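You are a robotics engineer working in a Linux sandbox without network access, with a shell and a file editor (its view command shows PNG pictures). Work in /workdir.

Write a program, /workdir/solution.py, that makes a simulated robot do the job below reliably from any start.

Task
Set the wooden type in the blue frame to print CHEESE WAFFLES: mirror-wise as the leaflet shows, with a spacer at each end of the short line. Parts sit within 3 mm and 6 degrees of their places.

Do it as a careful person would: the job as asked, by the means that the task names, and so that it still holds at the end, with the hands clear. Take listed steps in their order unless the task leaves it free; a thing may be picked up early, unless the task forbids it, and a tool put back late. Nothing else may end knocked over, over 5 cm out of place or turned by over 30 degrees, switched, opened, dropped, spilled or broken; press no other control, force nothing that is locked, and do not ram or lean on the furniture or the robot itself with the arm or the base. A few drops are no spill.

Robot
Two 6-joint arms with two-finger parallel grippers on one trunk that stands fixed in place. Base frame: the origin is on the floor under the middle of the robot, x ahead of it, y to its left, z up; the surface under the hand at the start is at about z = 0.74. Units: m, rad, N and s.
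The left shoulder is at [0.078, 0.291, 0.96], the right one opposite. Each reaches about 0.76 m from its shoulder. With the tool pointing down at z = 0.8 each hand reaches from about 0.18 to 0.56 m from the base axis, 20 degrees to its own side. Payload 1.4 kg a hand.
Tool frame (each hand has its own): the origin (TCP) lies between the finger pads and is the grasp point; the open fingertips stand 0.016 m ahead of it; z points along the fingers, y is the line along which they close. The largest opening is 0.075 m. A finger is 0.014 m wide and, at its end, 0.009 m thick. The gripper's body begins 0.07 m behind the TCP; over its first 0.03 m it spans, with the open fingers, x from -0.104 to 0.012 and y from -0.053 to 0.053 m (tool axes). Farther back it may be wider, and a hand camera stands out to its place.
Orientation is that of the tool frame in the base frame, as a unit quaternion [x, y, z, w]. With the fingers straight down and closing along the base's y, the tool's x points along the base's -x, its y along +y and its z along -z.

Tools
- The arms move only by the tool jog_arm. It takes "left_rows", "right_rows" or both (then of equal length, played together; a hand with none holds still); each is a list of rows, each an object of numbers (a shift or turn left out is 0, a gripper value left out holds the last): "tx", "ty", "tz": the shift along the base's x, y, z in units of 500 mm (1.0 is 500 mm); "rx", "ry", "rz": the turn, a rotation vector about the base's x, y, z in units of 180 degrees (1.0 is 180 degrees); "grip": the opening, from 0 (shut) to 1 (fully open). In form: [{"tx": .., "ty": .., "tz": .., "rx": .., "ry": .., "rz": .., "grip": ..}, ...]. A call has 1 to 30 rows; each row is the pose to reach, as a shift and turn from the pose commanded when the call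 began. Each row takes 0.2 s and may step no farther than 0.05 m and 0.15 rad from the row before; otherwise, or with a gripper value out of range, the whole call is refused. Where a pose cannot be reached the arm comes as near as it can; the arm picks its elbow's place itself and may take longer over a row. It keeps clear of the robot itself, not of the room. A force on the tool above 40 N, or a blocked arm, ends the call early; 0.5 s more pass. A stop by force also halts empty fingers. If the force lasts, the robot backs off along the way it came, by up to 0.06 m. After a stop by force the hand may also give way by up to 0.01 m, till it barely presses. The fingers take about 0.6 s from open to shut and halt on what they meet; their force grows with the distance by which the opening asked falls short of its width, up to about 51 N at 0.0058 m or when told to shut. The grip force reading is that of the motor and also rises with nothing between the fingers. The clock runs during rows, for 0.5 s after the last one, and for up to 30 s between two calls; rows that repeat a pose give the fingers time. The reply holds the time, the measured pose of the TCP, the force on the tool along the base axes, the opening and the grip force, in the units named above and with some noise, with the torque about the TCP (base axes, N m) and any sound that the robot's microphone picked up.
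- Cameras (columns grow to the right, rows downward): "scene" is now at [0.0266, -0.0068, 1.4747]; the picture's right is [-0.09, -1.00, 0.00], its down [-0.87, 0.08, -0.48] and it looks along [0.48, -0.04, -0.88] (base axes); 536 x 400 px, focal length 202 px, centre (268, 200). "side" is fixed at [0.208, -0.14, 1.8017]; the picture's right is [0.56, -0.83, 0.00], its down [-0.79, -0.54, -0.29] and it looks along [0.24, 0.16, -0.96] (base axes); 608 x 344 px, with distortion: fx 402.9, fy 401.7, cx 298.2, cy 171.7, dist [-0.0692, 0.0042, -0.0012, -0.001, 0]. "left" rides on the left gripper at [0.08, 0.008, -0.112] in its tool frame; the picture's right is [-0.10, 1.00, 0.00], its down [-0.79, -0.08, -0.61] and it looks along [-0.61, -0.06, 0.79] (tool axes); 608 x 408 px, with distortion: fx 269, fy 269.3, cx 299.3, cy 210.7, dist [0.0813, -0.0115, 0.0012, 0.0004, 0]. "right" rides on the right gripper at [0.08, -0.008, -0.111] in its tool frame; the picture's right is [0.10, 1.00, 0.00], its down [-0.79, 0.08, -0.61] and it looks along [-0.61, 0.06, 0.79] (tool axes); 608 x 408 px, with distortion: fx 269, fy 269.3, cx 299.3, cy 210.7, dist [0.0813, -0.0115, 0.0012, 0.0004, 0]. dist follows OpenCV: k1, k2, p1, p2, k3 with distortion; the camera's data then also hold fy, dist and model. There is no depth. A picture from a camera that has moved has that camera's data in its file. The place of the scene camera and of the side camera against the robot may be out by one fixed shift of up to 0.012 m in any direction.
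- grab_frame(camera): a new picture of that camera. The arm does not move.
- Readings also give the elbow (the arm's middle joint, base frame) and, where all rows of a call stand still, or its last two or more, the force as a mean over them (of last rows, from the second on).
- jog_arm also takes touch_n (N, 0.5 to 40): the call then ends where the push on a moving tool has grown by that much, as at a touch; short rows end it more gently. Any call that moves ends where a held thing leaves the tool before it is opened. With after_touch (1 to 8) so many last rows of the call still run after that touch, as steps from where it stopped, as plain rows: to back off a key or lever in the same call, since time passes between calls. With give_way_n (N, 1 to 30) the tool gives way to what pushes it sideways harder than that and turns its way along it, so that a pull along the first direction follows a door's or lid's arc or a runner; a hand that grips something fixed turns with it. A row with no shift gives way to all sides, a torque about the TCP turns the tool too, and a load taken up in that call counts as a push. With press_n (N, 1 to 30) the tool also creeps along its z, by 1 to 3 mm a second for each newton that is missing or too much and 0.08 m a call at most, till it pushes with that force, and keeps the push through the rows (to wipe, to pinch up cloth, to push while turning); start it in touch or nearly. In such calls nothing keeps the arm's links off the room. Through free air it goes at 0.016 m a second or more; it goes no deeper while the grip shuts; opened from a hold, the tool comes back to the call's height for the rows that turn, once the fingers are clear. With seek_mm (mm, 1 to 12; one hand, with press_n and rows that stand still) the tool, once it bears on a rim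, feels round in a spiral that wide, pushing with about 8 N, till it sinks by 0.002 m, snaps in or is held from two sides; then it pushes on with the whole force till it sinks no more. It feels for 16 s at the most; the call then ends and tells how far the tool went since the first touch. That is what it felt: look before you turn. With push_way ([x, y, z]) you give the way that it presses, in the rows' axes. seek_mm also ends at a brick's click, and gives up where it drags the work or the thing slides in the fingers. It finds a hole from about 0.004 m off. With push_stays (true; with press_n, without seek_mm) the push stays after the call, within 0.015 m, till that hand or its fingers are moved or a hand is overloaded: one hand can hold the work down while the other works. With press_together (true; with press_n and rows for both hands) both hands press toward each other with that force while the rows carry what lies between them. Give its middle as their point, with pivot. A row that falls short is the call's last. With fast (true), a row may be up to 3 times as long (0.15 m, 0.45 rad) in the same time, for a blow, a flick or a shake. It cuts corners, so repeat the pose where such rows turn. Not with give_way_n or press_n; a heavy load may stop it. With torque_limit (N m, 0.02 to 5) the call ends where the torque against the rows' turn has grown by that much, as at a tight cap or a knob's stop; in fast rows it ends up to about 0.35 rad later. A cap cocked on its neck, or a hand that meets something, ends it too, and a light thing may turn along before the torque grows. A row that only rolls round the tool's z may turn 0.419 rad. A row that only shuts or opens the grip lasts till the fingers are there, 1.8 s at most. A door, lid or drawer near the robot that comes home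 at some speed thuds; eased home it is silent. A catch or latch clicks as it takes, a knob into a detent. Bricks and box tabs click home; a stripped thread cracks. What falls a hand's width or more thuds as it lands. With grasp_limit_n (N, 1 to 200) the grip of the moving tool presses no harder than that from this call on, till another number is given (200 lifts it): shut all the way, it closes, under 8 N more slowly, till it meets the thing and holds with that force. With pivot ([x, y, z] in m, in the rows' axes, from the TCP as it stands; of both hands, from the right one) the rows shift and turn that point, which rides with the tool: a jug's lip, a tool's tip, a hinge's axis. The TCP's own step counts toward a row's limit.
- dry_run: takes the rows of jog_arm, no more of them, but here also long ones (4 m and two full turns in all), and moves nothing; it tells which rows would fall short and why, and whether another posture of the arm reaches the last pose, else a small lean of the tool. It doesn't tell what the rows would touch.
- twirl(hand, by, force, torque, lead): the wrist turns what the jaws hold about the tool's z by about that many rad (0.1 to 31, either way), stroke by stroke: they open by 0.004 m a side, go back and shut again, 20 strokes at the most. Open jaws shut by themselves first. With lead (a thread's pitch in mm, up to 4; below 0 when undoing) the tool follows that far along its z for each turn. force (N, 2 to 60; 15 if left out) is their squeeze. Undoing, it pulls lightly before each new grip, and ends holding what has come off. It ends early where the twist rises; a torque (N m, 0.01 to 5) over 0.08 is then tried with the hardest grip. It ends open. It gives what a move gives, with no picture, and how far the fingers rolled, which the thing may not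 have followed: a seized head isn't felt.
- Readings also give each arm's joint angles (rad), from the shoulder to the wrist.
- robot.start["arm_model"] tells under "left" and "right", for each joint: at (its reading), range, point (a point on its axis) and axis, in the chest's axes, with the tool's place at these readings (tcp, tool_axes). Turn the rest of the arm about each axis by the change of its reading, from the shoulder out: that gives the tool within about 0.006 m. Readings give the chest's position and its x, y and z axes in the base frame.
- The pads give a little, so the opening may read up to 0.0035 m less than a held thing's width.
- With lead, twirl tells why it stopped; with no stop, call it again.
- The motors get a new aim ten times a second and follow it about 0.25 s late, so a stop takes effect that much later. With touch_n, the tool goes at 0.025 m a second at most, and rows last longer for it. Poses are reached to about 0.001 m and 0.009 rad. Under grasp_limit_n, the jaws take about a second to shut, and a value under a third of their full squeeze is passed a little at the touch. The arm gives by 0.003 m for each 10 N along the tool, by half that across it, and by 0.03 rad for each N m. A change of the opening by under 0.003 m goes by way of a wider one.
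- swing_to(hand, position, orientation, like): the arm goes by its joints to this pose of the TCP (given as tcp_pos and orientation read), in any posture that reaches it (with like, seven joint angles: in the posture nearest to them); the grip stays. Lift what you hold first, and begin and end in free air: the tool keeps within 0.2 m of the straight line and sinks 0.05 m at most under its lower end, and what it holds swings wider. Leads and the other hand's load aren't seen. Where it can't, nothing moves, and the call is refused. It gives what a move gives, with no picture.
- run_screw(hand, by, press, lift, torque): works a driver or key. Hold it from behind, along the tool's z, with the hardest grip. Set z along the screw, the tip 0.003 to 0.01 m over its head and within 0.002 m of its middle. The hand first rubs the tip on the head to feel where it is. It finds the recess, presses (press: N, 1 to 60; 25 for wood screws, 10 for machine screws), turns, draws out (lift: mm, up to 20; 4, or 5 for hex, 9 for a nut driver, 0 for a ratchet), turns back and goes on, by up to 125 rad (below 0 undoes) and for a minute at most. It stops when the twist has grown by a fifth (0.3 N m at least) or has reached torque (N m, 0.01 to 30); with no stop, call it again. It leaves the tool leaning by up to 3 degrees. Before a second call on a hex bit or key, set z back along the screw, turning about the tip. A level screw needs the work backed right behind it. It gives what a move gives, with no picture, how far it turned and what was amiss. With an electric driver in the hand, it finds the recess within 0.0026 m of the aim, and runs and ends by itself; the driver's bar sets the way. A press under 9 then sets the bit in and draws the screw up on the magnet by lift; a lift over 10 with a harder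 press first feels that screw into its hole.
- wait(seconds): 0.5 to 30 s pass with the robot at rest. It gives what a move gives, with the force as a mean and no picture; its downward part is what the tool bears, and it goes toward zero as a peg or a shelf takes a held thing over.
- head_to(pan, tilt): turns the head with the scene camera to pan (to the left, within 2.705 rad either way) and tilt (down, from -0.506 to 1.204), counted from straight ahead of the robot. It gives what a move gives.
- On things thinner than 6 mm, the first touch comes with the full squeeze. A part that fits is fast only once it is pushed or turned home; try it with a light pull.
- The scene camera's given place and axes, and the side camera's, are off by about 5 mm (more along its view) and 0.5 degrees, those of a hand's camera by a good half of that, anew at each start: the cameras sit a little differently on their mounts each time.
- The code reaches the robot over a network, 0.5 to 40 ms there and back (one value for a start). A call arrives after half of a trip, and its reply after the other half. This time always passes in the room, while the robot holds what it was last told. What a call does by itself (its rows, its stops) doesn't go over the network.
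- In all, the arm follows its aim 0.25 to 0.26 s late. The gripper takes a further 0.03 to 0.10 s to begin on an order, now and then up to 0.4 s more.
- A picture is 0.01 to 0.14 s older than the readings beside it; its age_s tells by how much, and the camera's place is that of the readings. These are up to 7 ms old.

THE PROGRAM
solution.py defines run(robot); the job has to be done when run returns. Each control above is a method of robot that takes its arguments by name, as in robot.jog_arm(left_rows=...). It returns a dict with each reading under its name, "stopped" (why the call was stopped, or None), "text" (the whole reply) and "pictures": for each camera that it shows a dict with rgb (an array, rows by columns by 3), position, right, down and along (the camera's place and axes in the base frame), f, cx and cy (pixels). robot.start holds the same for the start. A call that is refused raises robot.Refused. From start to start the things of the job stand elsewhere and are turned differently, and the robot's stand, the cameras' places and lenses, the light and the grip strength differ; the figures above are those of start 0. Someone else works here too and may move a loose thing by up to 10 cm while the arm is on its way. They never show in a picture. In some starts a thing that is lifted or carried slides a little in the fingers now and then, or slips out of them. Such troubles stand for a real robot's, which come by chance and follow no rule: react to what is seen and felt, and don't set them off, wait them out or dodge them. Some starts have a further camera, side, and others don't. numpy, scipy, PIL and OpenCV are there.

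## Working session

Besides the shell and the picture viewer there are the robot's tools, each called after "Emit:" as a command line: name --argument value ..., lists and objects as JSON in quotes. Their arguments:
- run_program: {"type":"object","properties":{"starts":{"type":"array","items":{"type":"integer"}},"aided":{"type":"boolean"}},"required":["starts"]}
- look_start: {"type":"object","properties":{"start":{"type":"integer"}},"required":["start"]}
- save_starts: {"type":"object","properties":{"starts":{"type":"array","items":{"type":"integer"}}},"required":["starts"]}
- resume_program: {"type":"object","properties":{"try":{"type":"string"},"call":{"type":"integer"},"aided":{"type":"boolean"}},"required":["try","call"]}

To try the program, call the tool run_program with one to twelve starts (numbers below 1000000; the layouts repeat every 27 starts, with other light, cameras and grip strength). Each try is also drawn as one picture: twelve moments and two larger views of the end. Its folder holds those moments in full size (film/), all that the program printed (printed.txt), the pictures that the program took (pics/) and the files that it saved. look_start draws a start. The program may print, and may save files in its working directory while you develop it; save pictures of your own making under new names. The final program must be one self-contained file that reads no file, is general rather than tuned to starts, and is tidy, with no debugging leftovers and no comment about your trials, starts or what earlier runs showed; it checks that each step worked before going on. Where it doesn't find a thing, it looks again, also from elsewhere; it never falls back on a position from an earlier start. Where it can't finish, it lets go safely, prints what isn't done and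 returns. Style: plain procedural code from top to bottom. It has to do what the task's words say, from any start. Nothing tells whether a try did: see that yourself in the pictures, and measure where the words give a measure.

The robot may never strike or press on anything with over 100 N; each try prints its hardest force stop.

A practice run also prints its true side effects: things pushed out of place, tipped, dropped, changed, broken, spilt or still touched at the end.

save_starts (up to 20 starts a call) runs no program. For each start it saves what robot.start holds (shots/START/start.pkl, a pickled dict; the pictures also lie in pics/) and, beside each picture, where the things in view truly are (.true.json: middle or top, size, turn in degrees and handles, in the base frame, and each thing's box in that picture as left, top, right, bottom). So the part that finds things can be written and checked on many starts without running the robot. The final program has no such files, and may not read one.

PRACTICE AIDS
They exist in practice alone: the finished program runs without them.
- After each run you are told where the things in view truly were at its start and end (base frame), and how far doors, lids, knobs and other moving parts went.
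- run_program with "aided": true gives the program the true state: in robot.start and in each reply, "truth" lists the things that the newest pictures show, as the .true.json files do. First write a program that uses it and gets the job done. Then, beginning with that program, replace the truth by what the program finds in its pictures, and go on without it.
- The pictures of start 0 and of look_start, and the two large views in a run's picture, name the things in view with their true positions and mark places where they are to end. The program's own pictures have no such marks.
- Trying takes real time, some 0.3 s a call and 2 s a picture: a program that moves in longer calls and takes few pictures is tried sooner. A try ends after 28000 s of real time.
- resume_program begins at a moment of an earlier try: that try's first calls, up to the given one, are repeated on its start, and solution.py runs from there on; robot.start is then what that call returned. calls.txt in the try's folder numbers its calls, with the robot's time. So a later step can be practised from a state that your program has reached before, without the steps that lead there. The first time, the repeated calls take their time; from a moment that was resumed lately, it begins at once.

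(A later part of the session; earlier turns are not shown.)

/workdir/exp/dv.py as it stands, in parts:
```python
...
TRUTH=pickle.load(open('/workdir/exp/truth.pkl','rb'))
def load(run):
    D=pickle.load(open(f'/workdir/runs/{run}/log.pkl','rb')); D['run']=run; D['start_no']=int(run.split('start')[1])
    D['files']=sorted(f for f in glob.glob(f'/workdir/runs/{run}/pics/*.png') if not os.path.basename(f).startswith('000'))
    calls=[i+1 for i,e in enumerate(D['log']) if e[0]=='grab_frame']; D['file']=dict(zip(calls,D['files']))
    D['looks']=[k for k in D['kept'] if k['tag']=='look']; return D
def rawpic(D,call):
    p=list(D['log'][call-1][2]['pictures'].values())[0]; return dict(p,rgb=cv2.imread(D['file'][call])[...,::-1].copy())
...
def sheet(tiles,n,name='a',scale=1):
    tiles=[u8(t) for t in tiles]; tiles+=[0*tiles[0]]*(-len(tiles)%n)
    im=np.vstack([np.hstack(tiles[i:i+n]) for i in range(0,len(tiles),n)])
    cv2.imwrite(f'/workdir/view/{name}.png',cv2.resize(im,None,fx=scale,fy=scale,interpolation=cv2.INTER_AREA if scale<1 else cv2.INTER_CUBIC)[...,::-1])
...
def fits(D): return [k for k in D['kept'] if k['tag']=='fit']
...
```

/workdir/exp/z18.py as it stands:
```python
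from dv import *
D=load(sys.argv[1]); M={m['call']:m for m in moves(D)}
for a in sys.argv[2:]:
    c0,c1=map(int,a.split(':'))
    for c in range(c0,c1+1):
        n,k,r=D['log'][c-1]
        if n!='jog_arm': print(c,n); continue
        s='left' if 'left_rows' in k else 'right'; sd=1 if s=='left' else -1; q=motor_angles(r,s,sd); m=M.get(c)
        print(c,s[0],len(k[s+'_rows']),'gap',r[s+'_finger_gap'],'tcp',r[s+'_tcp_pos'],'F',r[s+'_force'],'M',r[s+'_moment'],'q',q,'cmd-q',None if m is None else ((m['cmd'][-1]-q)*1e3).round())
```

```bash
cd /workdir/exp && python3 z18.py 020_start259 276:333 2>&1 | cut -c1-200 | head -80
```

```text
276 r 11 gap 0.0425 tcp [0.2327, -0.3036, 0.8247] F [5.2, 0.2, -0.6] M [-0.06, 0.07, 0.04] q [-0.19  0.03  2.48  0.77  0.07  1.13] cmd-q [-22. -17.  25. -19. -11.   1.]
277 grab_frame
278 r 5 gap 0.0425 tcp [0.2586, -0.2904, 0.8283] F [-4.6, -1.0, 0.2] M [-0.09, -0.07, 0.08] q [-0.11  0.12  2.36  0.81  0.06  1.21] cmd-q [ -2.  21. -10.   3. -14.   1.]
279 grab_frame
280 r 8 gap 0.0425 tcp [0.2223, -0.3082, 0.7824] F [0.4, 2.3, 3.4] M [0.09, 0.08, -0.07] q [-0.21  0.18  2.55  0.58  0.08  1.15] cmd-q [-18.  23.  19. -33.  10. -15.]
281 r 5 gap 0.0423 tcp [0.2204, -0.307, 0.7702] F [-0.3, -0.9, 19.9] M [-0.12, -0.46, -0.06] q [-0.22  0.23  2.56  0.53  0.07  1.15] cmd-q [-11.  46.  28. -79. -13.  -5.]
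282 r 3 gap 0.0426 tcp [0.2265, -0.3071, 0.7853] F [1.6, 0.2, -3.8] M [-0.01, -0.09, -0.05] q [-0.22  0.17  2.54  0.59  0.07  1.15] cmd-q [-7. -9.  2. -5.  2. -5.]
283 r 3 gap 0.0366 tcp [0.2241, -0.3043, 0.7811] F [-0.2, -2.2, 2.8] M [0.01, 0.05, 0.06] q [-0.2   0.19  2.55  0.57  0.07  1.15] cmd-q [ -2.  20.  21. -29.   3.  -5.]
284 r 5 gap 0.0362 tcp [0.2215, -0.3061, 0.771] F [0.4, 0.8, 14.3] M [-0.08, -0.23, -0.02] q [-0.21  0.24  2.56  0.52  0.07  1.15] cmd-q [-18.  43.  32. -78.   6.  -5.]
285 r 3 gap 0.0363 tcp [0.2214, -0.3065, 0.7709] F [0.2, 1.3, 14.5] M [-0.06, -0.27, -0.01] q [-0.21  0.24  2.56  0.52  0.07  1.15] cmd-q [-14.  43.  32. -78.  26.  -5.]
286 r 3 gap 0.0362 tcp [0.222, -0.305, 0.7698] F [-0.6, -4.2, 15.4] M [0.1, -0.34, -0.08] q [-0.21  0.24  2.56  0.52  0.07  1.15] cmd-q [  4.  43.  32. -78.  26.  -3.]
287 r 3 gap 0.0362 tcp [0.222, -0.3055, 0.7698] F [0.8, -1.5, 13.9] M [-0.06, -0.37, -0.04] q [-0.21  0.24  2.56  0.52  0.07  1.15] cmd-q [ -6.  43.  32. -78.  24.   7.]
288 r 3 gap 0.0362 tcp [0.2217, -0.3059, 0.7701] F [0.5, -1.0, 13.6] M [-0.05, -0.33, -0.02] q [-0.21  0.24  2.56  0.52  0.07  1.15] cmd-q [ -5.  43.  32. -78.  26.   7.]
289 r 3 gap 0.0362 tcp [0.2217, -0.3059, 0.7701] F [1.2, 0.5, 13.9] M [-0.07, -0.34, 0.0] q [-0.21  0.24  2.56  0.52  0.07  1.15] cmd-q [ -7.  43.  32. -78.  26.   7.]
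290 r 3 gap 0.0364 tcp [0.2284, -0.3066, 0.7842] F [0.3, -0.5, -3.5] M [0.02, -0.09, 0.02] q [-0.21  0.18  2.53  0.59  0.07  1.15] cmd-q [ -9.  -8.   5. -11.   5.  -5.]
291 r 3 gap 0.0364 tcp [0.2247, -0.3085, 0.7807] F [0.4, -2.8, 4.1] M [0.12, 0.02, 0.08] q [-0.21  0.2   2.54  0.57  0.08  1.16] cmd-q [  9.  18.  23. -35.  13.   7.]
292 r 5 gap 0.0363 tcp [0.2252, -0.3057, 0.7704] F [-3.3, -5.3, 16.2] M [0.02, -0.29, -0.03] q [-0.2   0.24  2.55  0.52  0.08  1.16] cmd-q [  3.  49.  30. -79. -19.   7.]
293 r 3 gap 0.0365 tcp [0.2322, -0.3073, 0.7829] F [0.1, 0.0, -3.1] M [0.0, -0.04, 0.01] q [-0.2   0.19  2.53  0.58  0.08  1.16] cmd-q [ -5. -11.   5.  -7.   1.  -5.]
294 r 3 gap 0.0365 tcp [0.2249, -0.3059, 0.7826] F [4.4, 1.6, -1.9] M [-0.05, 0.06, -0.04] q [-0.22  0.17  2.56  0.56  0.07  1.15] cmd-q [-14. -10.  25. -34. -12. -18.]
295 r 5 gap 0.0363 tcp [0.2216, -0.3071, 0.7704] F [-1.3, -1.9, 15.6] M [-0.02, -0.29, -0.16] q [-0.21  0.22  2.58  0.51  0.07  1.15] cmd-q [ -1.  49.  27. -73.   0. -17.]
296 r 3 gap 0.0363 tcp [0.2212, -0.3066, 0.7695] F [-2.5, -0.4, 16.1] M [-0.09, -0.42, -0.07] q [-0.22  0.23  2.57  0.51  0.07  1.14] cmd-q [-12.  47.  29. -73.   8. -11.]
297 r 3 gap 0.0362 tcp [0.2212, -0.3063, 0.7703] F [-3.8, -4.6, 16.1] M [0.04, -0.5, -0.06] q [-0.21  0.23  2.57  0.51  0.07  1.14] cmd-q [  5.  47.  29. -73.  25.  10.]
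298 r 3 gap 0.0362 tcp [0.2211, -0.3063, 0.7703] F [-2.4, -3.3, 15.4] M [0.03, -0.51, -0.09] q [-0.21  0.23  2.57  0.51  0.07  1.14] cmd-q [  5.  47.  29. -73.  25.  10.]
299 r 3 gap 0.0363 tcp [0.2211, -0.3064, 0.7703] F [-2.9, -2.9, 16.6] M [0.1, -0.42, -0.05] q [-0.21  0.23  2.57  0.51  0.07  1.14] cmd-q [  5.  45.  29. -73.  25.  10.]
300 r 3 gap 0.0362 tcp [0.2211, -0.3063, 0.7703] F [-2.5, -2.1, 15.6] M [0.03, -0.47, -0.05] q [-0.21  0.23  2.57  0.51  0.07  1.14] cmd-q [  5.  45.  29. -73.  25.  10.]
301 r 3 gap 0.0363 tcp [0.2259, -0.3065, 0.7829] F [-0.7, 0.6, -3.8] M [0.01, -0.06, 0.03] q [-0.21  0.17  2.55  0.57  0.07  1.14] cmd-q [ -7.  -3.   0. -10.   5.  -5.]
302 r 5 gap 0.0363 tcp [0.2274, -0.307, 0.8182] F [-0.6, -1.8, -5.2] M [0.1, -0.13, 0.05] q [-0.2   0.05  2.49  0.75  0.08  1.16] cmd-q [ -3. -11.  -3.  -1.  10.  -0.]
303 r 5 gap 0.0363 tcp [0.2276, -0.3094, 0.834] F [0.1, -1.1, -3.3] M [0.11, -0.08, 0.01] q [-0.2   0.    2.46  0.84  0.08  1.16] cmd-q [ -3. -15.  -4.   2.  10.  -0.]
304 swing_to
305 swing_to
306 r 1 gap 0.0363 tcp [0.2273, -0.3091, 0.8343] F [-2.5, -0.2, -2.4] M [0.0, -0.09, -0.02] q [-0.2   0.    2.46  0.84  0.08  1.16] cmd-q [ 1. -0.  1. -2.  2.  2.]
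307 r 5 gap 0.0424 tcp [0.2266, -0.3077, 0.8228] F [-3.8, 3.4, 1.2] M [-0.14, -0.04, -0.04] q [-0.4   0.23  2.38  0.85 -0.14  0.93] cmd-q [-11.  25.  -7.   3. -16. -21.]
308 grab_frame
309 r 5 gap 0.0424 tcp [0.2546, -0.2968, 0.8256] F [-5.4, 0.1, 1.6] M [-0.1, -0.06, 0.14] q [-0.31  0.29  2.28  0.89 -0.16  1.01] cmd-q [  4.  20.  -4.   4. -15.   4.]
310 grab_frame
311 r 7 gap 0.0424 tcp [0.2213, -0.3078, 0.7816] F [1.0, 1.5, 3.0] M [0.05, 0.05, -0.04] q [-0.38  0.38  2.42  0.68 -0.12  0.89] cmd-q [-16.  20.  19. -28.  14. -18.]
312 r 4 gap 0.0422 tcp [0.2206, -0.3065, 0.7721] F [-1.9, -0.5, 10.2] M [-0.11, -0.19, -0.08] q [-0.39  0.42  2.42  0.64 -0.14  0.89] cmd-q [ -9.  40.  25. -67.  -8.  -5.]
313 r 3 gap 0.0421 tcp [0.2202, -0.3044, 0.7718] F [-2.8, -4.4, 14.4] M [-0.09, -0.44, -0.09] q [-0.39  0.42  2.42  0.64 -0.13  0.89] cmd-q [ 11.  45.  25. -73.  26.   8.]
314 r 3 gap 0.0421 tcp [0.2203, -0.3045, 0.7718] F [-2.8, -3.7, 14.7] M [-0.01, -0.52, -0.19] q [-0.39  0.43  2.42  0.64 -0.13  0.89] cmd-q [ 11.  43.  26. -75.  26.   8.]
315 r 3 gap 0.0421 tcp [0.2203, -0.3045, 0.7718] F [-2.8, -3.0, 14.4] M [-0.05, -0.43, -0.18] q [-0.39  0.43  2.42  0.64 -0.13  0.89] cmd-q [ 11.  43.  26. -75.  26.   8.]
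316 r 3 gap 0.0421 tcp [0.2202, -0.3045, 0.7719] F [-1.2, -2.7, 13.4] M [-0.03, -0.41, -0.18] q [-0.39  0.43  2.42  0.65 -0.13  0.89] cmd-q [ 11.  43.  26. -77.  26.   8.]
317 r 3 gap 0.0421 tcp [0.2202, -0.3045, 0.7719] F [-1.4, -3.5, 13.3] M [-0.01, -0.41, -0.17] q [-0.39  0.43  2.42  0.65 -0.13  0.89] cmd-q [ 11.  43.  26. -77.  26.   8.]
318 r 3 gap 0.0424 tcp [0.2216, -0.3048, 0.7824] F [-0.5, -0.4, -3.6] M [-0.07, -0.09, 0.0] q [-0.39  0.39  2.42  0.68 -0.13  0.89] cmd-q [ -5. -11.  -5.   6.   3.  -7.]
319 r 3 gap 0.0367 tcp [0.2198, -0.306, 0.7833] F [2.9, -4.0, -2.6] M [0.1, -0.02, 0.06] q [-0.38  0.38  2.42  0.69 -0.12  0.89] cmd-q [  5. -13.  17. -20.  14.   4.]
320 r 5 gap 0.0359 tcp [0.2184, -0.3039, 0.7696] F [-2.8, -2.8, 10.6] M [-0.31, -0.28, -0.11] q [-0.38  0.44  2.43  0.62 -0.13  0.89] cmd-q [  5.  33.  16. -56. -13.  -5.]
321 r 3 gap 0.036 tcp [0.2191, -0.305, 0.7698] F [-5.7, -0.7, 8.2] M [-0.15, -0.3, -0.11] q [-0.38  0.44  2.42  0.63 -0.12  0.89] cmd-q [  2.  29.  -2. -70.  17.  -7.]
322 r 3 gap 0.036 tcp [0.219, -0.305, 0.7701] F [1.9, -2.2, 1.3] M [-0.1, -0.07, -0.07] q [-0.38  0.44  2.43  0.63 -0.13  0.89] cmd-q [ -3.  -8.  20. -66.   3.  -7.]
323 r 3 gap 0.036 tcp [0.2191, -0.305, 0.7697] F [-2.9, 2.0, 10.7] M [-0.35, -0.32, -0.06] q [-0.38  0.44  2.43  0.63 -0.13  0.89] cmd-q [ -6.  31.   8. -74.   1.  -7.]
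324 r 3 gap 0.036 tcp [0.2201, -0.305, 0.768] F [0.0, -0.1, 6.3] M [-0.24, -0.24, -0.1] q [-0.38  0.44  2.43  0.62 -0.13  0.89] cmd-q [ -4.  12.   7. -71.   3.  -7.]
325 r 3 gap 0.036 tcp [0.22, -0.305, 0.7681] F [-0.3, 0.7, 5.8] M [-0.21, -0.14, -0.11] q [-0.38  0.44  2.43  0.63 -0.13  0.89] cmd-q [ -6.  10.   7. -73.   1.  -5.]
326 r 2 gap 0.0363 tcp [0.2184, -0.3051, 0.7699] F [-0.8, -0.3, 2.4] M [-0.12, -0.18, -0.08] q [-0.38  0.44  2.43  0.63 -0.13  0.89] cmd-q [ -6.  10.   7. -30.   1.  -9.]
327 r 1 gap 0.0275 tcp [0.2212, -0.3036, 0.7705] F [1.2, 0.5, 1.8] M [-0.1, -0.12, -0.02] q [-0.38  0.44  2.43  0.63 -0.13  0.89] cmd-q [ -6.  10.   9. -28.   4.  -7.]
328 r 2 gap 0.0274 tcp [0.2212, -0.3034, 0.7706] F [0.2, 0.7, 2.3] M [-0.11, -0.12, -0.02] q [-0.38  0.44  2.43  0.63 -0.13  0.89] cmd-q [ -6.  10.   9. -30.   4.  -7.]
329 r 6 gap 0.0273 tcp [0.2199, -0.3045, 0.8278] F [0.4, 1.9, -3.1] M [-0.06, -0.07, -0.06] q [-0.38  0.23  2.37  0.9  -0.13  0.89] cmd-q [ -6. -15.  -5.   4.   3.  -9.]
330 r 7 gap 0.0072 tcp [0.3042, -0.3073, 0.8246] F [4.6, -1.4, -2.6] M [-0.1, 0.07, 0.06] q [-0.42  0.15  2.44  0.58 -0.31  1.47] cmd-q [-17. -14.  24. -27. -17.   0.]
331 r 23 gap 0.0752 tcp [0.2455, -0.3167, 0.8714] F [3.2, -2.3, 0.6] M [0.05, -0.09, 0.0] q [-0.3  -0.2   2.45  0.77 -0.17  0.24] cmd-q [  178.  -528.    54.   271.   216. -1854.]
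332 r 5 gap 0.0752 tcp [0.2432, -0.3186, 0.8711] F [2.3, -2.2, 0.3] M [0.04, -0.07, -0.04] q [-0.3  -0.2   2.45  0.77 -0.16  0.21] cmd-q [  178.  -528.    54.   266.   212. -1819.]
333 swing_to
```

```bash
cd /workdir/exp && cat dv.py | head -60; ls ../runs/020_start259/pics | sed -n 60,75p
```

```text
import pickle,glob,sys,os,json,time
import numpy as np
np.set_printoptions(precision=2,suppress=True,linewidth=220,legacy='1.25')
def note(*a): pass
def keep(*a,**k): pass
exec(''.join(open(f).read() for f in sorted(glob.glob('/workdir/src/[0-9]*.py'))))
TRUTH=pickle.load(open('/workdir/exp/truth.pkl','rb'))
def load(run):
    D=pickle.load(open(f'/workdir/runs/{run}/log.pkl','rb')); D['run']=run; D['start_no']=int(run.split('start')[1])
    D['files']=sorted(f for f in glob.glob(f'/workdir/runs/{run}/pics/*.png') if not os.path.basename(f).startswith('000'))
    calls=[i+1 for i,e in enumerate(D['log']) if e[0]=='grab_frame']; D['file']=dict(zip(calls,D['files']))
    D['looks']=[k for k in D['kept'] if k['tag']=='look']; return D
def rawpic(D,call):
    p=list(D['log'][call-1][2]['pictures'].values())[0]; return dict(p,rgb=cv2.imread(D['file'][call])[...,::-1].copy())
def getpic(D,k):
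    arm=k['arm']; pic=hand_picture(arm,rawpic(D,k['call']),arm['gap']); x,y=k['job']['frame'][:2,3]
    balance(pic, x + np.arange(-0.12, 0.24, 0.005), y + np.arange(-0.48, 0.48, 0.005)); return pic
def truth(D):
    return [('_' if 'spacer' in t['name'] else t['name'][7].upper(),level(*t['centre'][:2],.745 if t['centre'][2]>.7535 else .74,np.radians(t['yaw']))) for t in TRUTH[D['start_no']%27] if 'frame' not in t['name']]
def u8(a): return np.clip(a,0,255).astype(np.uint8)
def sheet(tiles,n,name='a',scale=1):
    tiles=[u8(t) for t in tiles]; tiles+=[0*tiles[0]]*(-len(tiles)%n)
    im=np.vstack([np.hstack(tiles[i:i+n]) for i in range(0,len(tiles),n)])
    cv2.imwrite(f'/workdir/view/{name}.png',cv2.resize(im,None,fx=scale,fy=scale,interpolation=cv2.INTER_AREA if scale<1 else cv2.INTER_CUBIC)[...,::-1])
def outline(im,pic,kind,pose,col,z=1,org=(0,0)):
    c=(project(pic,apply(pose,SHAPES[kind]['corners']))-org+.5)*z-.5
    for f in FACES: cv2.polylines(im,[np.round(c[list(f)]*16).astype(np.int32)],True,col,1,cv2.LINE_AA,4)
def fit_tile(D,k,half=70,z=3,draw=True):
    pic=getpic(D,k); P=k['fit']['pose'] if k['fit'] else k['guess']; u=project(pic,apply(P,[0,0,.01])); org=np.round(u).astype(int)-half
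    im=cv2.resize(u8(cv2.getRectSubPix(pic['rgb'],(2*half,2*half),tuple(org+half-.5))),None,fx=z,fy=z,interpolation=cv2.INTER_CUBIC)
    if draw: outline(im,pic,k['kind'],P,(0,255,0),z,org)
    cv2.putText(im,str(k['call']),(4,14),0,.5,(255,255,0)); return im
def fits(D): return [k for k in D['kept'] if k['tag']=='fit']
def moves(D):
    """per jog: side, commanded joint rows, motors before/after, call number"""
    cmd={}; mot={n:motor_angles(D['start'],n,s) for n,s in (('left',1),('right',-1))}; out=[]
    for i,(name,k,r) in enumerate(D['log']):
        if isinstance(r,str) or name=='grab_frame': continue
        if name=='swing_to':
            P=shift(*k['position']); P[:3,:3]=Rotation.from_quat(k['orientation']).as_matrix(); cmd[k['hand']]=P
        if name=='jog_arm':
            n='left' if 'left_rows' in k else 'right'; s=1 if n=='left' else -1
            if cmd.get(n) is not None:
                Ps=[cmd[n]]
                for row in k[n+'_rows']:
                    P=twist([0,0,0]+[row[a]*np.pi for a in ('rx','ry','rz')])@cmd[n]; P[:3,3]=cmd[n][:3,3]+[row[a]*.5 for a in ('tx','ty','tz')]; Ps.append(P)
                cmd[n]=None if r['stopped'] else Ps[-1]
                if not r['stopped']: out.append(dict(call=i+1,side=s,cmd=inverse(s,np.array(Ps)),q0=mot[n],q1=motor_angles(r,n,s),force=np.array(r[n+'_force']),gap=r[n+'_finger_gap']))
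        for n,s in (('left',1),('right',-1)):
            if n+'_joint angles' in r: mot[n]=motor_angles(r,n,s)
    return out
I=lambda a,s=1e3:' '.join(f'{x*s:4.1f}' for x in a)
def true_frame(D,like):
    f=[t for t in TRUTH[D['start_no']%27] if 'frame' in t['name']][0]; F=level(*f['centre'][:2],RIM,np.radians(f['yaw']))
    return F if F[:3,0]@like[:3,0]>0 else F@turn(2,np.pi)
def true_rel(D,k):
    """true offset of the part (nearest to the estimate) from its place, and tilt"""
    T=[t for t in D['log'][k['call']-1][2].get('truth',[]) if 'frame' not in t['name']]
    if not T: return np.zeros(3)*np.nan,0
    F=true_frame(D,k['frame']); h=np.array((0,0,.0117 if k['kind']!='_' else .01))
068_right.png
072_left.json
072_left.png
075_left.json
075_left.png
077_left.json
077_left.png
080_left.json
080_left.png
082_left.json
082_left.png
085_left.json
085_left.png
087_left.json
087_left.png
090_left.json
```

```bash
cd /workdir/exp && cat > z21.py <<'E'
from dv import *
D=load(sys.argv[1]); T=[]
for c in map(int,sys.argv[2:]):
    im=rawpic(D,c)['rgb'].copy(); cv2.putText(im,str(c),(4,14),0,.5,(255,255,0)); T.append(im)
sheet(T,2)
E
python3 z21.py 020_start259 277 279 308 310; python3 - <<'E'
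from dv import *
for t in TRUTH[16]: print(t['name'],np.round(t['centre'],4),t['yaw'])
D=load('020_start259'); k=fits(D)[-1]; print([(p[:3,3],h) for p,h in k['job']['trays']], k['job']['frame'][:3,3])
E
```

```text
type frame [ 0.32 -0.09  0.75] 30.0
letter c block [ 0.29 -0.22  0.75] 93.0
letter h block [ 0.37 -0.28  0.76] -7.0
letter e block [0.31 0.14 0.76] -130.0
letter e block [ 0.22 -0.41  0.75] -44.0
letter s block [ 0.49 -0.21  0.75] 172.0
letter e block [0.33 0.3  0.75] -45.0
letter w block [0.53 0.2  0.75] -115.0
letter a block [ 0.46 -0.04  0.75] 95.0
letter f block [ 0.41 -0.47  0.75] 154.0
letter f block [0.51 0.07 0.75] 176.0
letter l block [ 0.3  -0.5   0.75] -98.0
letter e block [ 0.49 -0.14  0.75] 14.0
letter s block [ 0.32 -0.38  0.76] 112.0
metal spacer [ 0.22 -0.31  0.75] -73.0
metal spacer [0.51 0.14 0.75] 125.0
[(array([ 0.36, -0.33,  0.74]), array([0.11, 0.09])), (array([0.35, 0.14, 0.74]), array([0.1 , 0.09]))] [ 0.32 -0.09  0.76]
```

View /workdir/view/a.png

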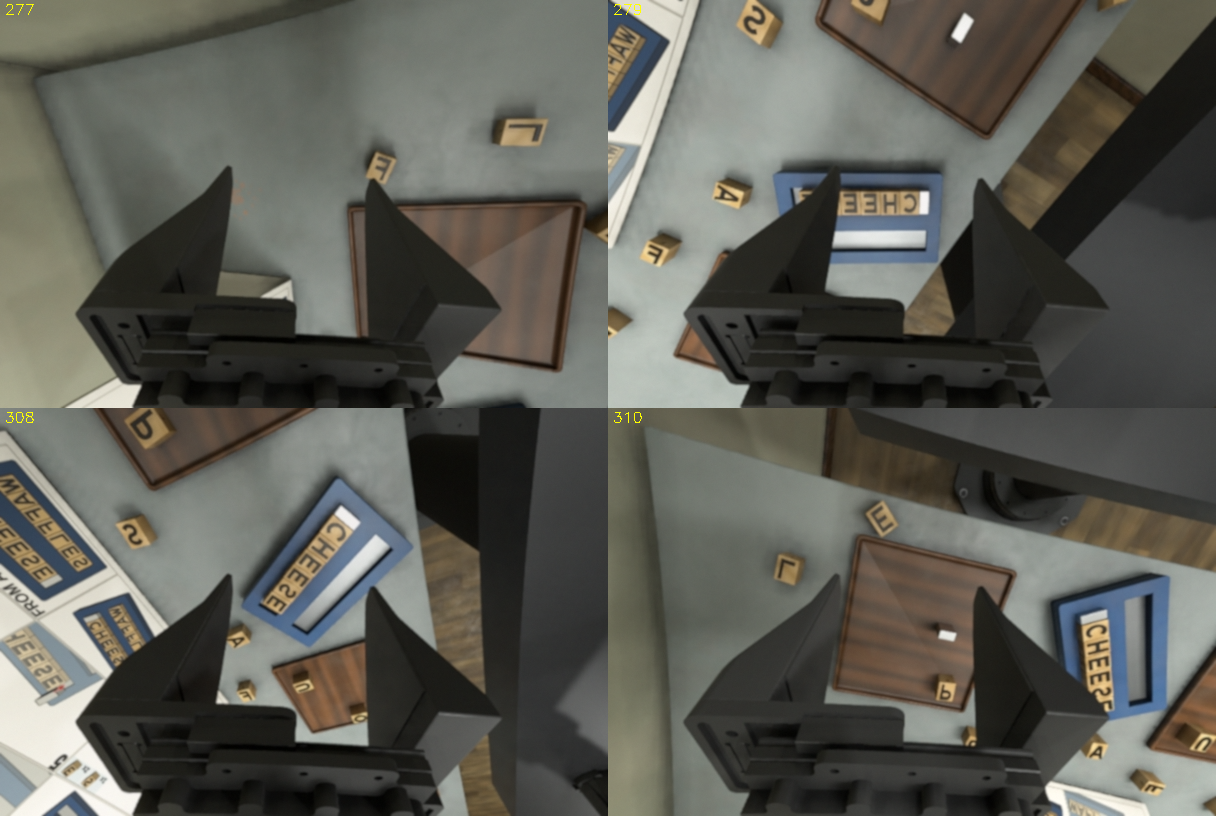

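```bash
cd /workdir/exp && python3 - <<'E'
s=open('dv.py').read()
s=s.replace("D['files']=sorted(f for f in glob.glob(f'/workdir/runs/{run}/pics/*.png') if not os.path.basename(f).startswith('000'))","D['files']=sorted((f for f in glob.glob(f'/workdir/runs/{run}/pics/*.png') if not os.path.basename(f).startswith('000')),key=lambda f:int(os.path.basename(f).split('_')[0]))")
open('dv.py','w').write(s)
E
python3 z21.py 020_start259 277 279 308 310
```

```text
(no output)
```

View /workdir/view/a.png

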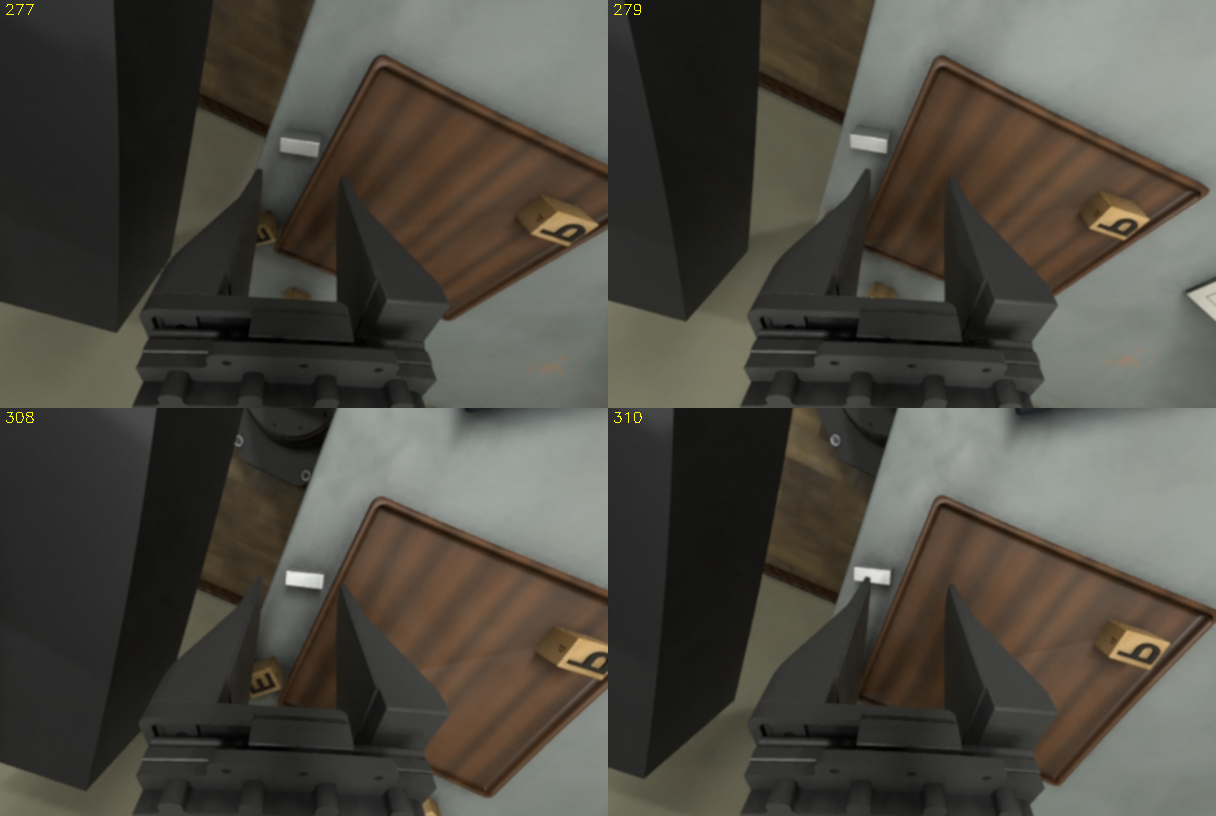

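```bash
cd /workdir/exp && grep -n -A14 "PLAN _ right False" ../runs/019_start232/notes.txt | cut -c1-150 | head -60; ls ../runs | grep -E "start(16|43|70|97)$"; cat t_plan.py; cat ../src/50_frame.py | sed -n 1,196p
```

```text
133:[265 469s] PLAN _ right False 3.911 [ 0. -9.] 0.56 [ 0.2288 -0.3107]
134-[267 475s]   pinpoint 0.88 [ -1.  -1.  -2. -40.]
135-[269 478s]   pinpoint 0.9 [ 1.  0. -2. 40.]
136-[270 481s]    settle [  3.9   0.7   0.    8.6 -10.9  -0.1]
137-[271 482s]    settle [ 1.2  0.1  0.2 -0.8 -7.2 -1.6]
138-[272 484s]   blocked [  4.9  -0.8  -7.3  -2.9 -21.2   3.7]
139-[274 486s]    settle [ 1.5  0.   0.6  0.4 -1.4 -1.6]
140-[275 488s]    settle [  3.4  -0.4  -6.9  -1.7 -14.5   2.7]
141-[276 489s]    settle [  3.1  -0.4  -6.9  -1.9 -14.3   1.3]
142-[277 490s]    settle [  3.1  -0.4  -6.9  -1.9 -14.3   1.3]
143-[278 491s]    settle [  3.2  -0.3  -6.9  -2.2 -14.4  -0.7]
144-[279 492s]    settle [  3.2  -0.3  -6.9  -2.2 -14.4  -0.7]
145-[280 493s]   blocked again [  3.2  -0.3  -6.9  -2.2 -14.4  -0.7]
146-[280 493s]   gripped 36.4 [  3.2  -0.3  -6.9  -2.2 -14.4  -0.7]
147-[280 493s] BADGRIP
148:[281 495s] PLAN _ right False 4.6529 [17. -9.] 0.9644 [ 0.2277 -0.3121]
149-[283 499s]   pinpoint 0.98 [-3.  1. -2. 40.]
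150-[285 502s]   pinpoint 0.86 [ -5.  -2.  -2. -40.]
151-[285 502s] not seen _ [ 0.2277 -0.3121  0.74  ]
152:[285 502s] PLAN _ right False 5.5059 [17. -9.] 0.9644 [ 0.2247 -0.3102]
153-[287 507s]   pinpoint 0.97 [ 1. -1. -2. -0.]
154-[289 509s]   pinpoint 0.85 [-6. -2. -2. -0.]
155-[289 509s] not seen _ [ 0.2247 -0.3102  0.74  ]
156:[289 509s] PLAN _ right False 5.9829 [ 0. -9.] 0.56 [ 0.2258 -0.3102]
157-[291 515s]   pinpoint 0.88 [  0.  -3.  -2. -40.]
158-[293 518s]   pinpoint 0.9 [-1.  0. -2. 40.]
159-[294 521s]    settle [ 1.7 -0.1  0.2  1.9 -1.3 -5.9]
160-[295 522s]   blocked [ 3.6 -0.8 -7.3 -8.7 -7.6  4.8]
161-[297 524s]    settle [-2.2  0.3  1.6  1.6  2.3  0.7]
162-[298 526s]    settle [ 0.3  0.3 -6.6 -3.  -4.8  1.7]
163-[299 527s]    settle [-0.1  0.3 -6.5 -2.5 -2.9  1.7]
164-[300 528s]    settle [-0.1  0.3 -6.5 -2.5 -2.9  1.7]
165-[301 529s]    settle [-0.1  0.3 -6.5 -2.5 -2.9  1.7]
166-[302 530s]    settle [-0.1  0.3 -6.5 -2.5 -2.9  1.7]
167-[303 532s]   blocked again [-0.1  0.3 -6.5 -2.5 -2.9  1.7]
168-[303 532s]   gripped 36.5 [-0.1  0.3 -6.5 -2.5 -2.9  1.7]
169-[303 532s] BADGRIP
170:[304 533s] PLAN _ right False 6.7045 [17. -9.] 0.9644 [ 0.2261 -0.3127]
171-[306 538s]   pinpoint 0.98 [-0.  1. -2. 40.]
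172-[308 540s]   pinpoint 0.91 [ -0.  -0.  -2. -40.]
173-[309 543s]    settle [ 1.6  0.4  1.1  2.5  0.2 -0.9]
174-[310 544s]    settle [ 2.4 -0.6 -6.7 -2.1 -8.  -3.5]
175-[311 546s]    settle [  1.5  -0.5  -6.   -5.3 -13.6  -3.2]
176-[312 547s]    settle [  1.7  -0.5  -6.1  -5.6 -14.5  -3.2]
177-[313 548s]    settle [  1.7  -0.5  -6.1  -5.6 -14.5  -3.2]
178-[314 549s]    settle [  2.   -0.8  -6.2  -7.8 -14.9  -1.6]
179-[315 550s]   blocked [  1.8  -1.1  -6.3  -9.6 -14.2  -0.9]
180-[317 552s]    settle [-1.5  0.9  2.5  5.4  6.3 -3.6]
181-[318 554s]    settle [  0.7  -0.5  -5.7 -13.2   5.2  10.3]
182-[319 555s]    settle [ -1.    0.6  -5.7 -13.7  -9.8   5.7]
183-[320 556s]    settle [ -0.5   0.4  -5.7 -14.1 -11.    5.7]
184-[321 557s]    settle [ -0.5   0.4  -5.7 -14.1 -11.    5.7]
--
189:[324 561s] PLAN _ right False 7.213 [ 0. -9.] 0.56 [ 0.2257 -0.3113]
190-[326 565s]   pinpoint 0.89 [  0.  -1.  -2. -40.]
191-[328 568s]   pinpoint 0.9 [-0.  0. -2. 40.]
192-[329 571s]    settle [-0.8  0.5  2.9  5.7 -1.8 -2.4]
193-[330 572s]   blocked [  0.1   0.9  -7.  -10.2  -5.2  -4.4]
194-[332 575s]    settle [-3.3  1.4  0.3  3.9  8.2 -4.5]
195-[333 576s]    settle [ 2.1 -1.  -0.1 -4.9 -5.3  0.4]
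007_start16
016_start43
017_start70
018_start70
from dv import *
class R:
    def head_to(s,**k): pass
    def grab_frame(s,camera): return dict(pictures=dict(scene=s.p))
def mkjob(s):
    r=R(); D=pickle.load(open(f'../runs/007_start{s}/log.pkl','rb')); r.p=D['scene']; r.start=START
    job=dict(arms=[make_arm(r,'left',1),make_arm(r,'right',-1)],parts=[],failed=[]); see_room(r,job,0)
    e=true_frame(dict(start_no=s),job['frame'])@inv(job['frame'])
    job.update(frame=e@job['frame'],leaflet=e@job['leaflet'],trays=[(e@p,h) for p,h in job['trays']])
    job['parts']=[dict(kind=k,pose=P,score=.95,doubt=0) for k,P in truth(dict(start_no=s))]
    return job
START=load('008_start5')['start']
if __name__=='__main__':
  for s in map(int,sys.argv[1:]):
    job=mkjob(s); out=[]; t0=time.time()
    for place in make_places():
        txt=place['kind']+':'
        for n in range(3):
            p=choose(job,place)
            if p is None: txt+='NONE'; break
            g=p['grip']; T=g['tool']; sk=np.degrees(np.arctan2(T[0,1],T[1,1])); sk=(sk+45)%90-45; ro=np.degrees(np.arcsin(T[2,1]))
            txt+=f"{p['arm']['name'][0]}{np.degrees(np.arcsin(T[2,0])):.0f}"+(f"s{sk:.0f}" if abs(sk)>1 else '')+(f"r{ro:.0f}" if abs(ro)>1 else '')+(f"({p['cost']:.1f})" if p['cost']>1.5 else '')
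            if g['flat']:
                V=lookout(job,p['arm'],g,p['pose'])@p['arm']['mount']; pic=hand_picture(p['arm'],START['pictures']['left'],.06); pic['pose']=V
                u=project(pic,apply(p['pose'],SHAPES['E']['corners'])); d=V[:3,3]-apply(p['pose'],(0,0,.022))
                txt+=f"[{u.mean(0).round()} free{sample(pic['free'],u[None]).mean():.1f} el{np.degrees(np.arcsin(d[2]/np.linalg.norm(d))):.0f}]"
            if p['direct']: job['parts']=[q for q in job['parts'] if q is not p['part']]; break
            p['part']['pose']=best_stopover(job,p['arm'],carrying(squared(inv(T),g['axis']),g['width']),p['part'],p['pose'],*stopovers(job,place,p['part']))[1]; txt+='>'
        out.append(txt)
    print(s,round(time.time()-t0),' '.join(out))

# ---------------------------------------------------------------- the frame, the room and the calibration

def rectangle(half, y, way):
    corners = [(-1, -1), (1, -1), (1, 1), (-1, 1), (-1, -1)][::way]
    return np.array([(sx * half[0], y + sy * half[1], 0) for sx, sy in corners])


OUTER_EDGES = edge_points(rectangle(FRAME_HALF, 0, -1), 0.002, 0.006)
SLOT_EDGES = np.vstack([edge_points(rectangle(SLOT_HALF, y, 1), 0.002, 0.003) for _, y in LINES])


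def match_frame(pic, guess, reach, spread):
    """The level pose near a guess at which the frame's shape covers the most blue."""
    cell, half = 0.003, 0.12
    blue = (np.clip((-warmth(pic["rgb"]) - 0.05) / 0.1, 0, 1) * pic["free"]).astype(np.float32)
    span, own = np.arange(-reach - half, reach + half, cell), np.arange(-half, half + 1e-6, cell)
    view = sample(blue, project(pic, plane(guess[0, 3] + span, guess[1, 3] + span, RIM)))
    best = (-np.inf, guess)
    for yaw in heading(guess) + np.arange(-spread, spread + 1e-6, 0.04):
        x, y, _ = np.moveaxis(np.abs(apply(turn(2, -yaw), plane(own, own, 0))), -1, 0)
        slots = (x < SLOT_HALF[0]) & (np.abs(y - LINES[0][1]) < SLOT_HALF[1])
        top = (x < FRAME_HALF[0]) & (y < FRAME_HALF[1]) & ~slots
        template = 2.0 * top - ((x < FRAME_HALF[0] + 0.012) & (y < FRAME_HALF[1] + 0.012))
        scores = cv2.matchTemplate(view, template.astype(np.float32), cv2.TM_CCORR) / top.sum()
        row, column = np.unravel_index(scores.argmax(), scores.shape)
        if scores.max() > best[0]:
            best = scores.max(), level(guess[0, 3] + span[column] + half, guess[1, 3] + span[row] + half, RIM, yaw)
    return best


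def fit_frame(pic, guess, spread, reaches, least=100):
    """Fits the edges of the frame's top, but for those beyond which its equally blue sides show."""
    eye = (inv(guess) @ pic["pose"])[:3, 3]
    sharp = np.cross(OUTER_EDGES[:, 3:], eye - OUTER_EDGES[:, :3])[:, 2] < 0.005
    blue = np.maximum(pic["rgb"][..., 2] - pic["rgb"][..., 0], -10)
    fit = fit_edges(pic, blue, inv(pic["pose"]) @ guess, np.r_[OUTER_EDGES[sharp], SLOT_EDGES], spread, reaches)
    return fit if fit and fit["share"] > 0.65 and fit["count"] > least else None


def match_leaflet(pic, frame):
    """The line along which bare table gives way to white paper: the foot of the leaflet."""
    xs, ys, best = np.arange(0.05, 0.42, 0.003), np.arange(-0.5, 0.5, 0.005), (-np.inf, None)
    for yaw in np.arange(-0.35, 0.351, 0.015):
        axes = level(frame[0, 3], frame[1, 3], TABLE, yaw)
        view = sample(pic["rgb"], project(pic, apply(axes, plane(xs, ys, 0))))
        bright = view.mean(2) + 1
        bare = cv2.erode(np.float32((np.abs(bright - 112) < 45) & (np.abs(warmth(view)) < 0.12)), np.ones((1, 5)))
        onset = np.clip((bright[:, 6:] / bright[:, 2:-4] - 1.03) / 0.15, 0, 1) * bare[:, :-6]
        scores = cv2.blur(onset, (1, int(2 * LEAFLET_HALF / 0.005)), borderType=cv2.BORDER_CONSTANT)
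        scores = blur(scores, 1)
        row, column = np.unravel_index(scores.argmax(), scores.shape)
        if scores.max() > best[0]:
            best = scores.max(), axes @ shift(xs[column + 4], ys[row], 0)
    return best


def see_room(robot, job, pan):
    """Finds the frame, the leaflet, the trays and the table's end with the head's camera."""
    robot.head_to(pan=pan, tilt=0.95)
    raw = robot.grab_frame(camera="scene")["pictures"]["scene"]
    pose = shift(*raw["position"])
    pose[:3, :3] = Rotation.from_matrix(np.array([raw["right"], raw["down"], raw["along"]]).T).as_matrix()
    pic = make_picture(raw, pose)
    balance(pic, np.arange(0.35, 0.7, 0.005), np.arange(-0.45, 0.45, 0.005))
    score, frame = match_frame(pic, level(0.42, 0, RIM, -np.pi / 2), 0.3, np.pi / 2)
    if score < 0.35:
        return False
    fit = fit_frame(pic, frame, (0.004, 0.004, 1e-4, 1e-4, 1e-4, 0.03), (2, 2, 2), 45)
    frame = levelled(pose @ fit["pose"], RIM) if fit else frame
    xs, ys = frame[0, 3] + np.arange(-0.2, 0.5, 0.005), frame[1, 3] + np.arange(-0.75, 0.68, 0.005)
    view = sample(pic["rgb"], project(pic, plane(xs, ys, TABLE)))

    score, job["leaflet"] = match_leaflet(pic, frame)
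    note("leaflet", score)
    if score < 0.25:
        return False
    logs = np.log(blur(view, 1) + 10)
    steps = np.linalg.norm(np.median(logs[2:, 50:] - logs[:-2, 50:], axis=1), axis=1)
    job["wall"] = ys[1:-1][steps[ys[1:-1] < frame[1, 3] - 0.44].argmax()]
    smooth = cv2.medianBlur(np.clip(view, 0, 255).astype(np.uint8), 13).astype(np.float32)
    brown = np.uint8(warmth(smooth) > 0.08)
    broad = cv2.morphologyEx(brown, cv2.MORPH_OPEN, np.ones((19, 19)), borderValue=0)
    boxes = cv2.connectedComponentsWithStats(broad)[2]
    job["trays"] = [(shift(xs[x:x + wide].mean(), ys[y:y + tall].mean(), TRAY), 0.0025 * np.array((wide, tall)) - 0.003)
                    for x, y, wide, tall, _ in boxes[1:] if abs(ys[y:y + tall].mean() - frame[1, 3]) < 0.36 and x < 45]
    beyond = ys[(ys > frame[1, 3] + 0.46) & brown[:, 20:70].any(1)]
    job["frame"], job["left"] = frame, beyond.min(initial=frame[1, 3] + 0.58) - 0.04
    note("left", job["left"] - frame[1, 3])
    return True


def viewpoint(arm, point, height, yaw, pitch, roll=0.0):
    """The tool pose whose camera, at this height over a point, sees it clear of the fingers."""
    camera = pointing_down(yaw, pitch, roll) @ arm["mount"]
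    ray = camera[:3, :3] @ (0, -0.36, 1)
    camera[:3, 3] = point + ray * height / ray[2]
    return camera @ inv(arm["mount"])


def bearing(arm, point):
    return np.arctan2(point[1] - 0.3 * arm["side"], point[0] - 0.06)


def vantages(robot, job, arm, aims, points, margin):
    """Free tool poses over the aims, and for each of them which of the points its camera sees well."""
    yaws = (-1.75, -1.3, -0.6, 0, 0.6, 1.3, 1.75)
    stances = list(itertools.product((0.3, 0.24), yaws, (0.3, 0.05, -0.2), (-0.35, 0, 0.35)))
    poses = np.array([viewpoint(arm, aim, height, bearing(arm, aim) + yaw, pitch, roll)
                      for aim in aims for height, yaw, pitch, roll in stances])
    poses = poses[allowed(job, arm, poses, margin, 0.08) & (poses[:, 2, 3] > RIM + 0.04 + margin)]
    if not len(poses):
        return poses, np.zeros((0, len(points)), bool)
    pic = hand_picture(arm, robot.start["pictures"][arm["name"]], FULL_GAP)
    free = cv2.erode(pic["free"], np.ones((25, 25), np.uint8), borderValue=0)
    cameras = poses @ arm["mount"]
    rays = points - cameras[:, None, :3, 3]
    length = np.linalg.norm(rays, axis=-1)
    in_view = sample(free, pixels(pic, rays @ cameras[:, :3, :3])) > 0.99
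    return poses, in_view & (length < 0.4) & (-rays[..., 2] > 0.68 * length)


def frame_views(robot, job, arm):
    """Pictures of the frame from postures that differ from one another in every joint."""
    aims = job["frame"][:3, 3] + plane((-0.12, -0.06, 0), arm["side"] * np.array((0, 0.06, 0.12)), 0).reshape(-1, 3)
    poses, seen = vantages(robot, job, arm, aims, apply(job["frame"], SLOT_EDGES[::8, :3]), 0.035)
    share = seen.mean(1)
    postures = inverse(arm["side"], poses[share >= min(0.9, share.max(initial=0) - 0.15)])
    chosen, views, pics = list(postures[:1]), [], []
    while len(chosen) < min(8, len(postures)):
        unlike = np.linalg.norm((postures[:, None] - chosen) * (2, 2, 1.5, 1.5, 1.5, 0.7), axis=2).min(1)
        chosen.append(postures[unlike.argmax()])
    for posture in sorted(chosen, key=lambda q: q[5]):
        if go(robot, job, arm, forward(arm["side"], posture), FULL_GAP):
            pics.append(look(robot, job, arm))
            guess = match_frame(pics[-1], job["frame"], 0.12, 0.3)[1]
            fit = fit_frame(pics[-1], guess, [0.03] * 3 + [0.1] * 3, (14, 9, 6, 4, 3, 3))
            if fit:
                views.append(dict(arm=arm, motors=arm["motors"], play=arm["play"], frame=fit["pose"]))
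    return views, pics


def fit_fingers(arm, pics):
    """Corrects the camera's place on the hand from where the open fingers show."""
    finger = edge_points(FINGER[1:7], 0.0025, 0.002) + (0, FULL_GAP / 2, 0, 0, 0, 0)
    edges = np.r_[finger, finger * (1, -1, 1, -1, 1, -1)]
    dark = -np.mean([np.minimum(pic["rgb"].mean(2), 110) for pic in pics], 0)
    whole = dict(pics[0], free=np.ones_like(dark))
    fit = fit_edges(whole, dark, inv(arm["mount"]), edges, [0.004] * 3 + [0.001] * 3, (12, 12, 8, 5, 3, 3))
    if fit and fit["share"] > 0.6:
        arm["mount"] = inv(fit["pose"])


def fit_arms(job, views):
    """Finds each arm's joint offsets and sag, and the frame's pose, from the views of the frame."""
    def corrected(arm, x):
        x = x[:15] if arm["side"] > 0 else x[15:30]
        tips = shift(0, 0, TIP)
        return dict(arm, offset=x[:6], sag=SAG + x[6:12],
                    mount=tips @ twist(np.r_[0, 0, 0, x[12:]]) @ inv(tips) @ arm["mount"])

    def misses(x):
        frame = job["frame"] @ twist(np.r_[x[30:33], 0, 0, x[33]])
        rows = []
        for view in views:
            arm = dict(corrected(view["arm"], x), motors=view["motors"], play=view["play"])
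            rows.append(untwist(inv(frame) @ tool_pose(arm) @ arm["mount"] @ view["frame"]))
        return np.array(rows) / (0.001, 0.001, 0.001, 0.004, 0.004, 0.003)

    spread = np.r_[np.tile([0.04] * 6 + [0.008] * 6 + [0.005] * 3, 2), 0.008, 0.007, 0.001, 0.007]
    x = least_squares(lambda x: np.r_[misses(x).ravel(), x / spread], np.zeros(34), x_scale=spread,
                      loss="soft_l1", f_scale=2).x
    note("worst", np.abs(misses(x)).max(1).round(1))
    job["frame"] = job["frame"] @ twist(np.r_[x[30:32], 0, 0, 0, x[33]])
    for arm in job["arms"]:
        arm.update(corrected(arm, x))


def calibrate(robot, job):
    """Measures both arms against the frame, and moves the map of the room to agree with them."""
    views = []
    for arm in job["arms"]:
        own, pics = frame_views(robot, job, arm)
        if len(own) < 4:
            return False
        fit_fingers(arm, pics)
        views += own
    first = job["frame"]
    fit_arms(job, views)
    if apart(job["frame"], first) < 0.045:
        error, sideways = job["frame"] @ inv(first), job["frame"][1, 3] - first[1, 3]
        job.update(leaflet=error @ job["leaflet"], wall=job["wall"] + sideways, left=job["left"] + sideways,
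                   trays=[(error @ pose, half) for pose, half in job["trays"]])
    note("calibrated", len(views), job["frame"][:3, 3], [(a["offset"] * 1e3).round(1) for a in job["arms"]])
    return True
```

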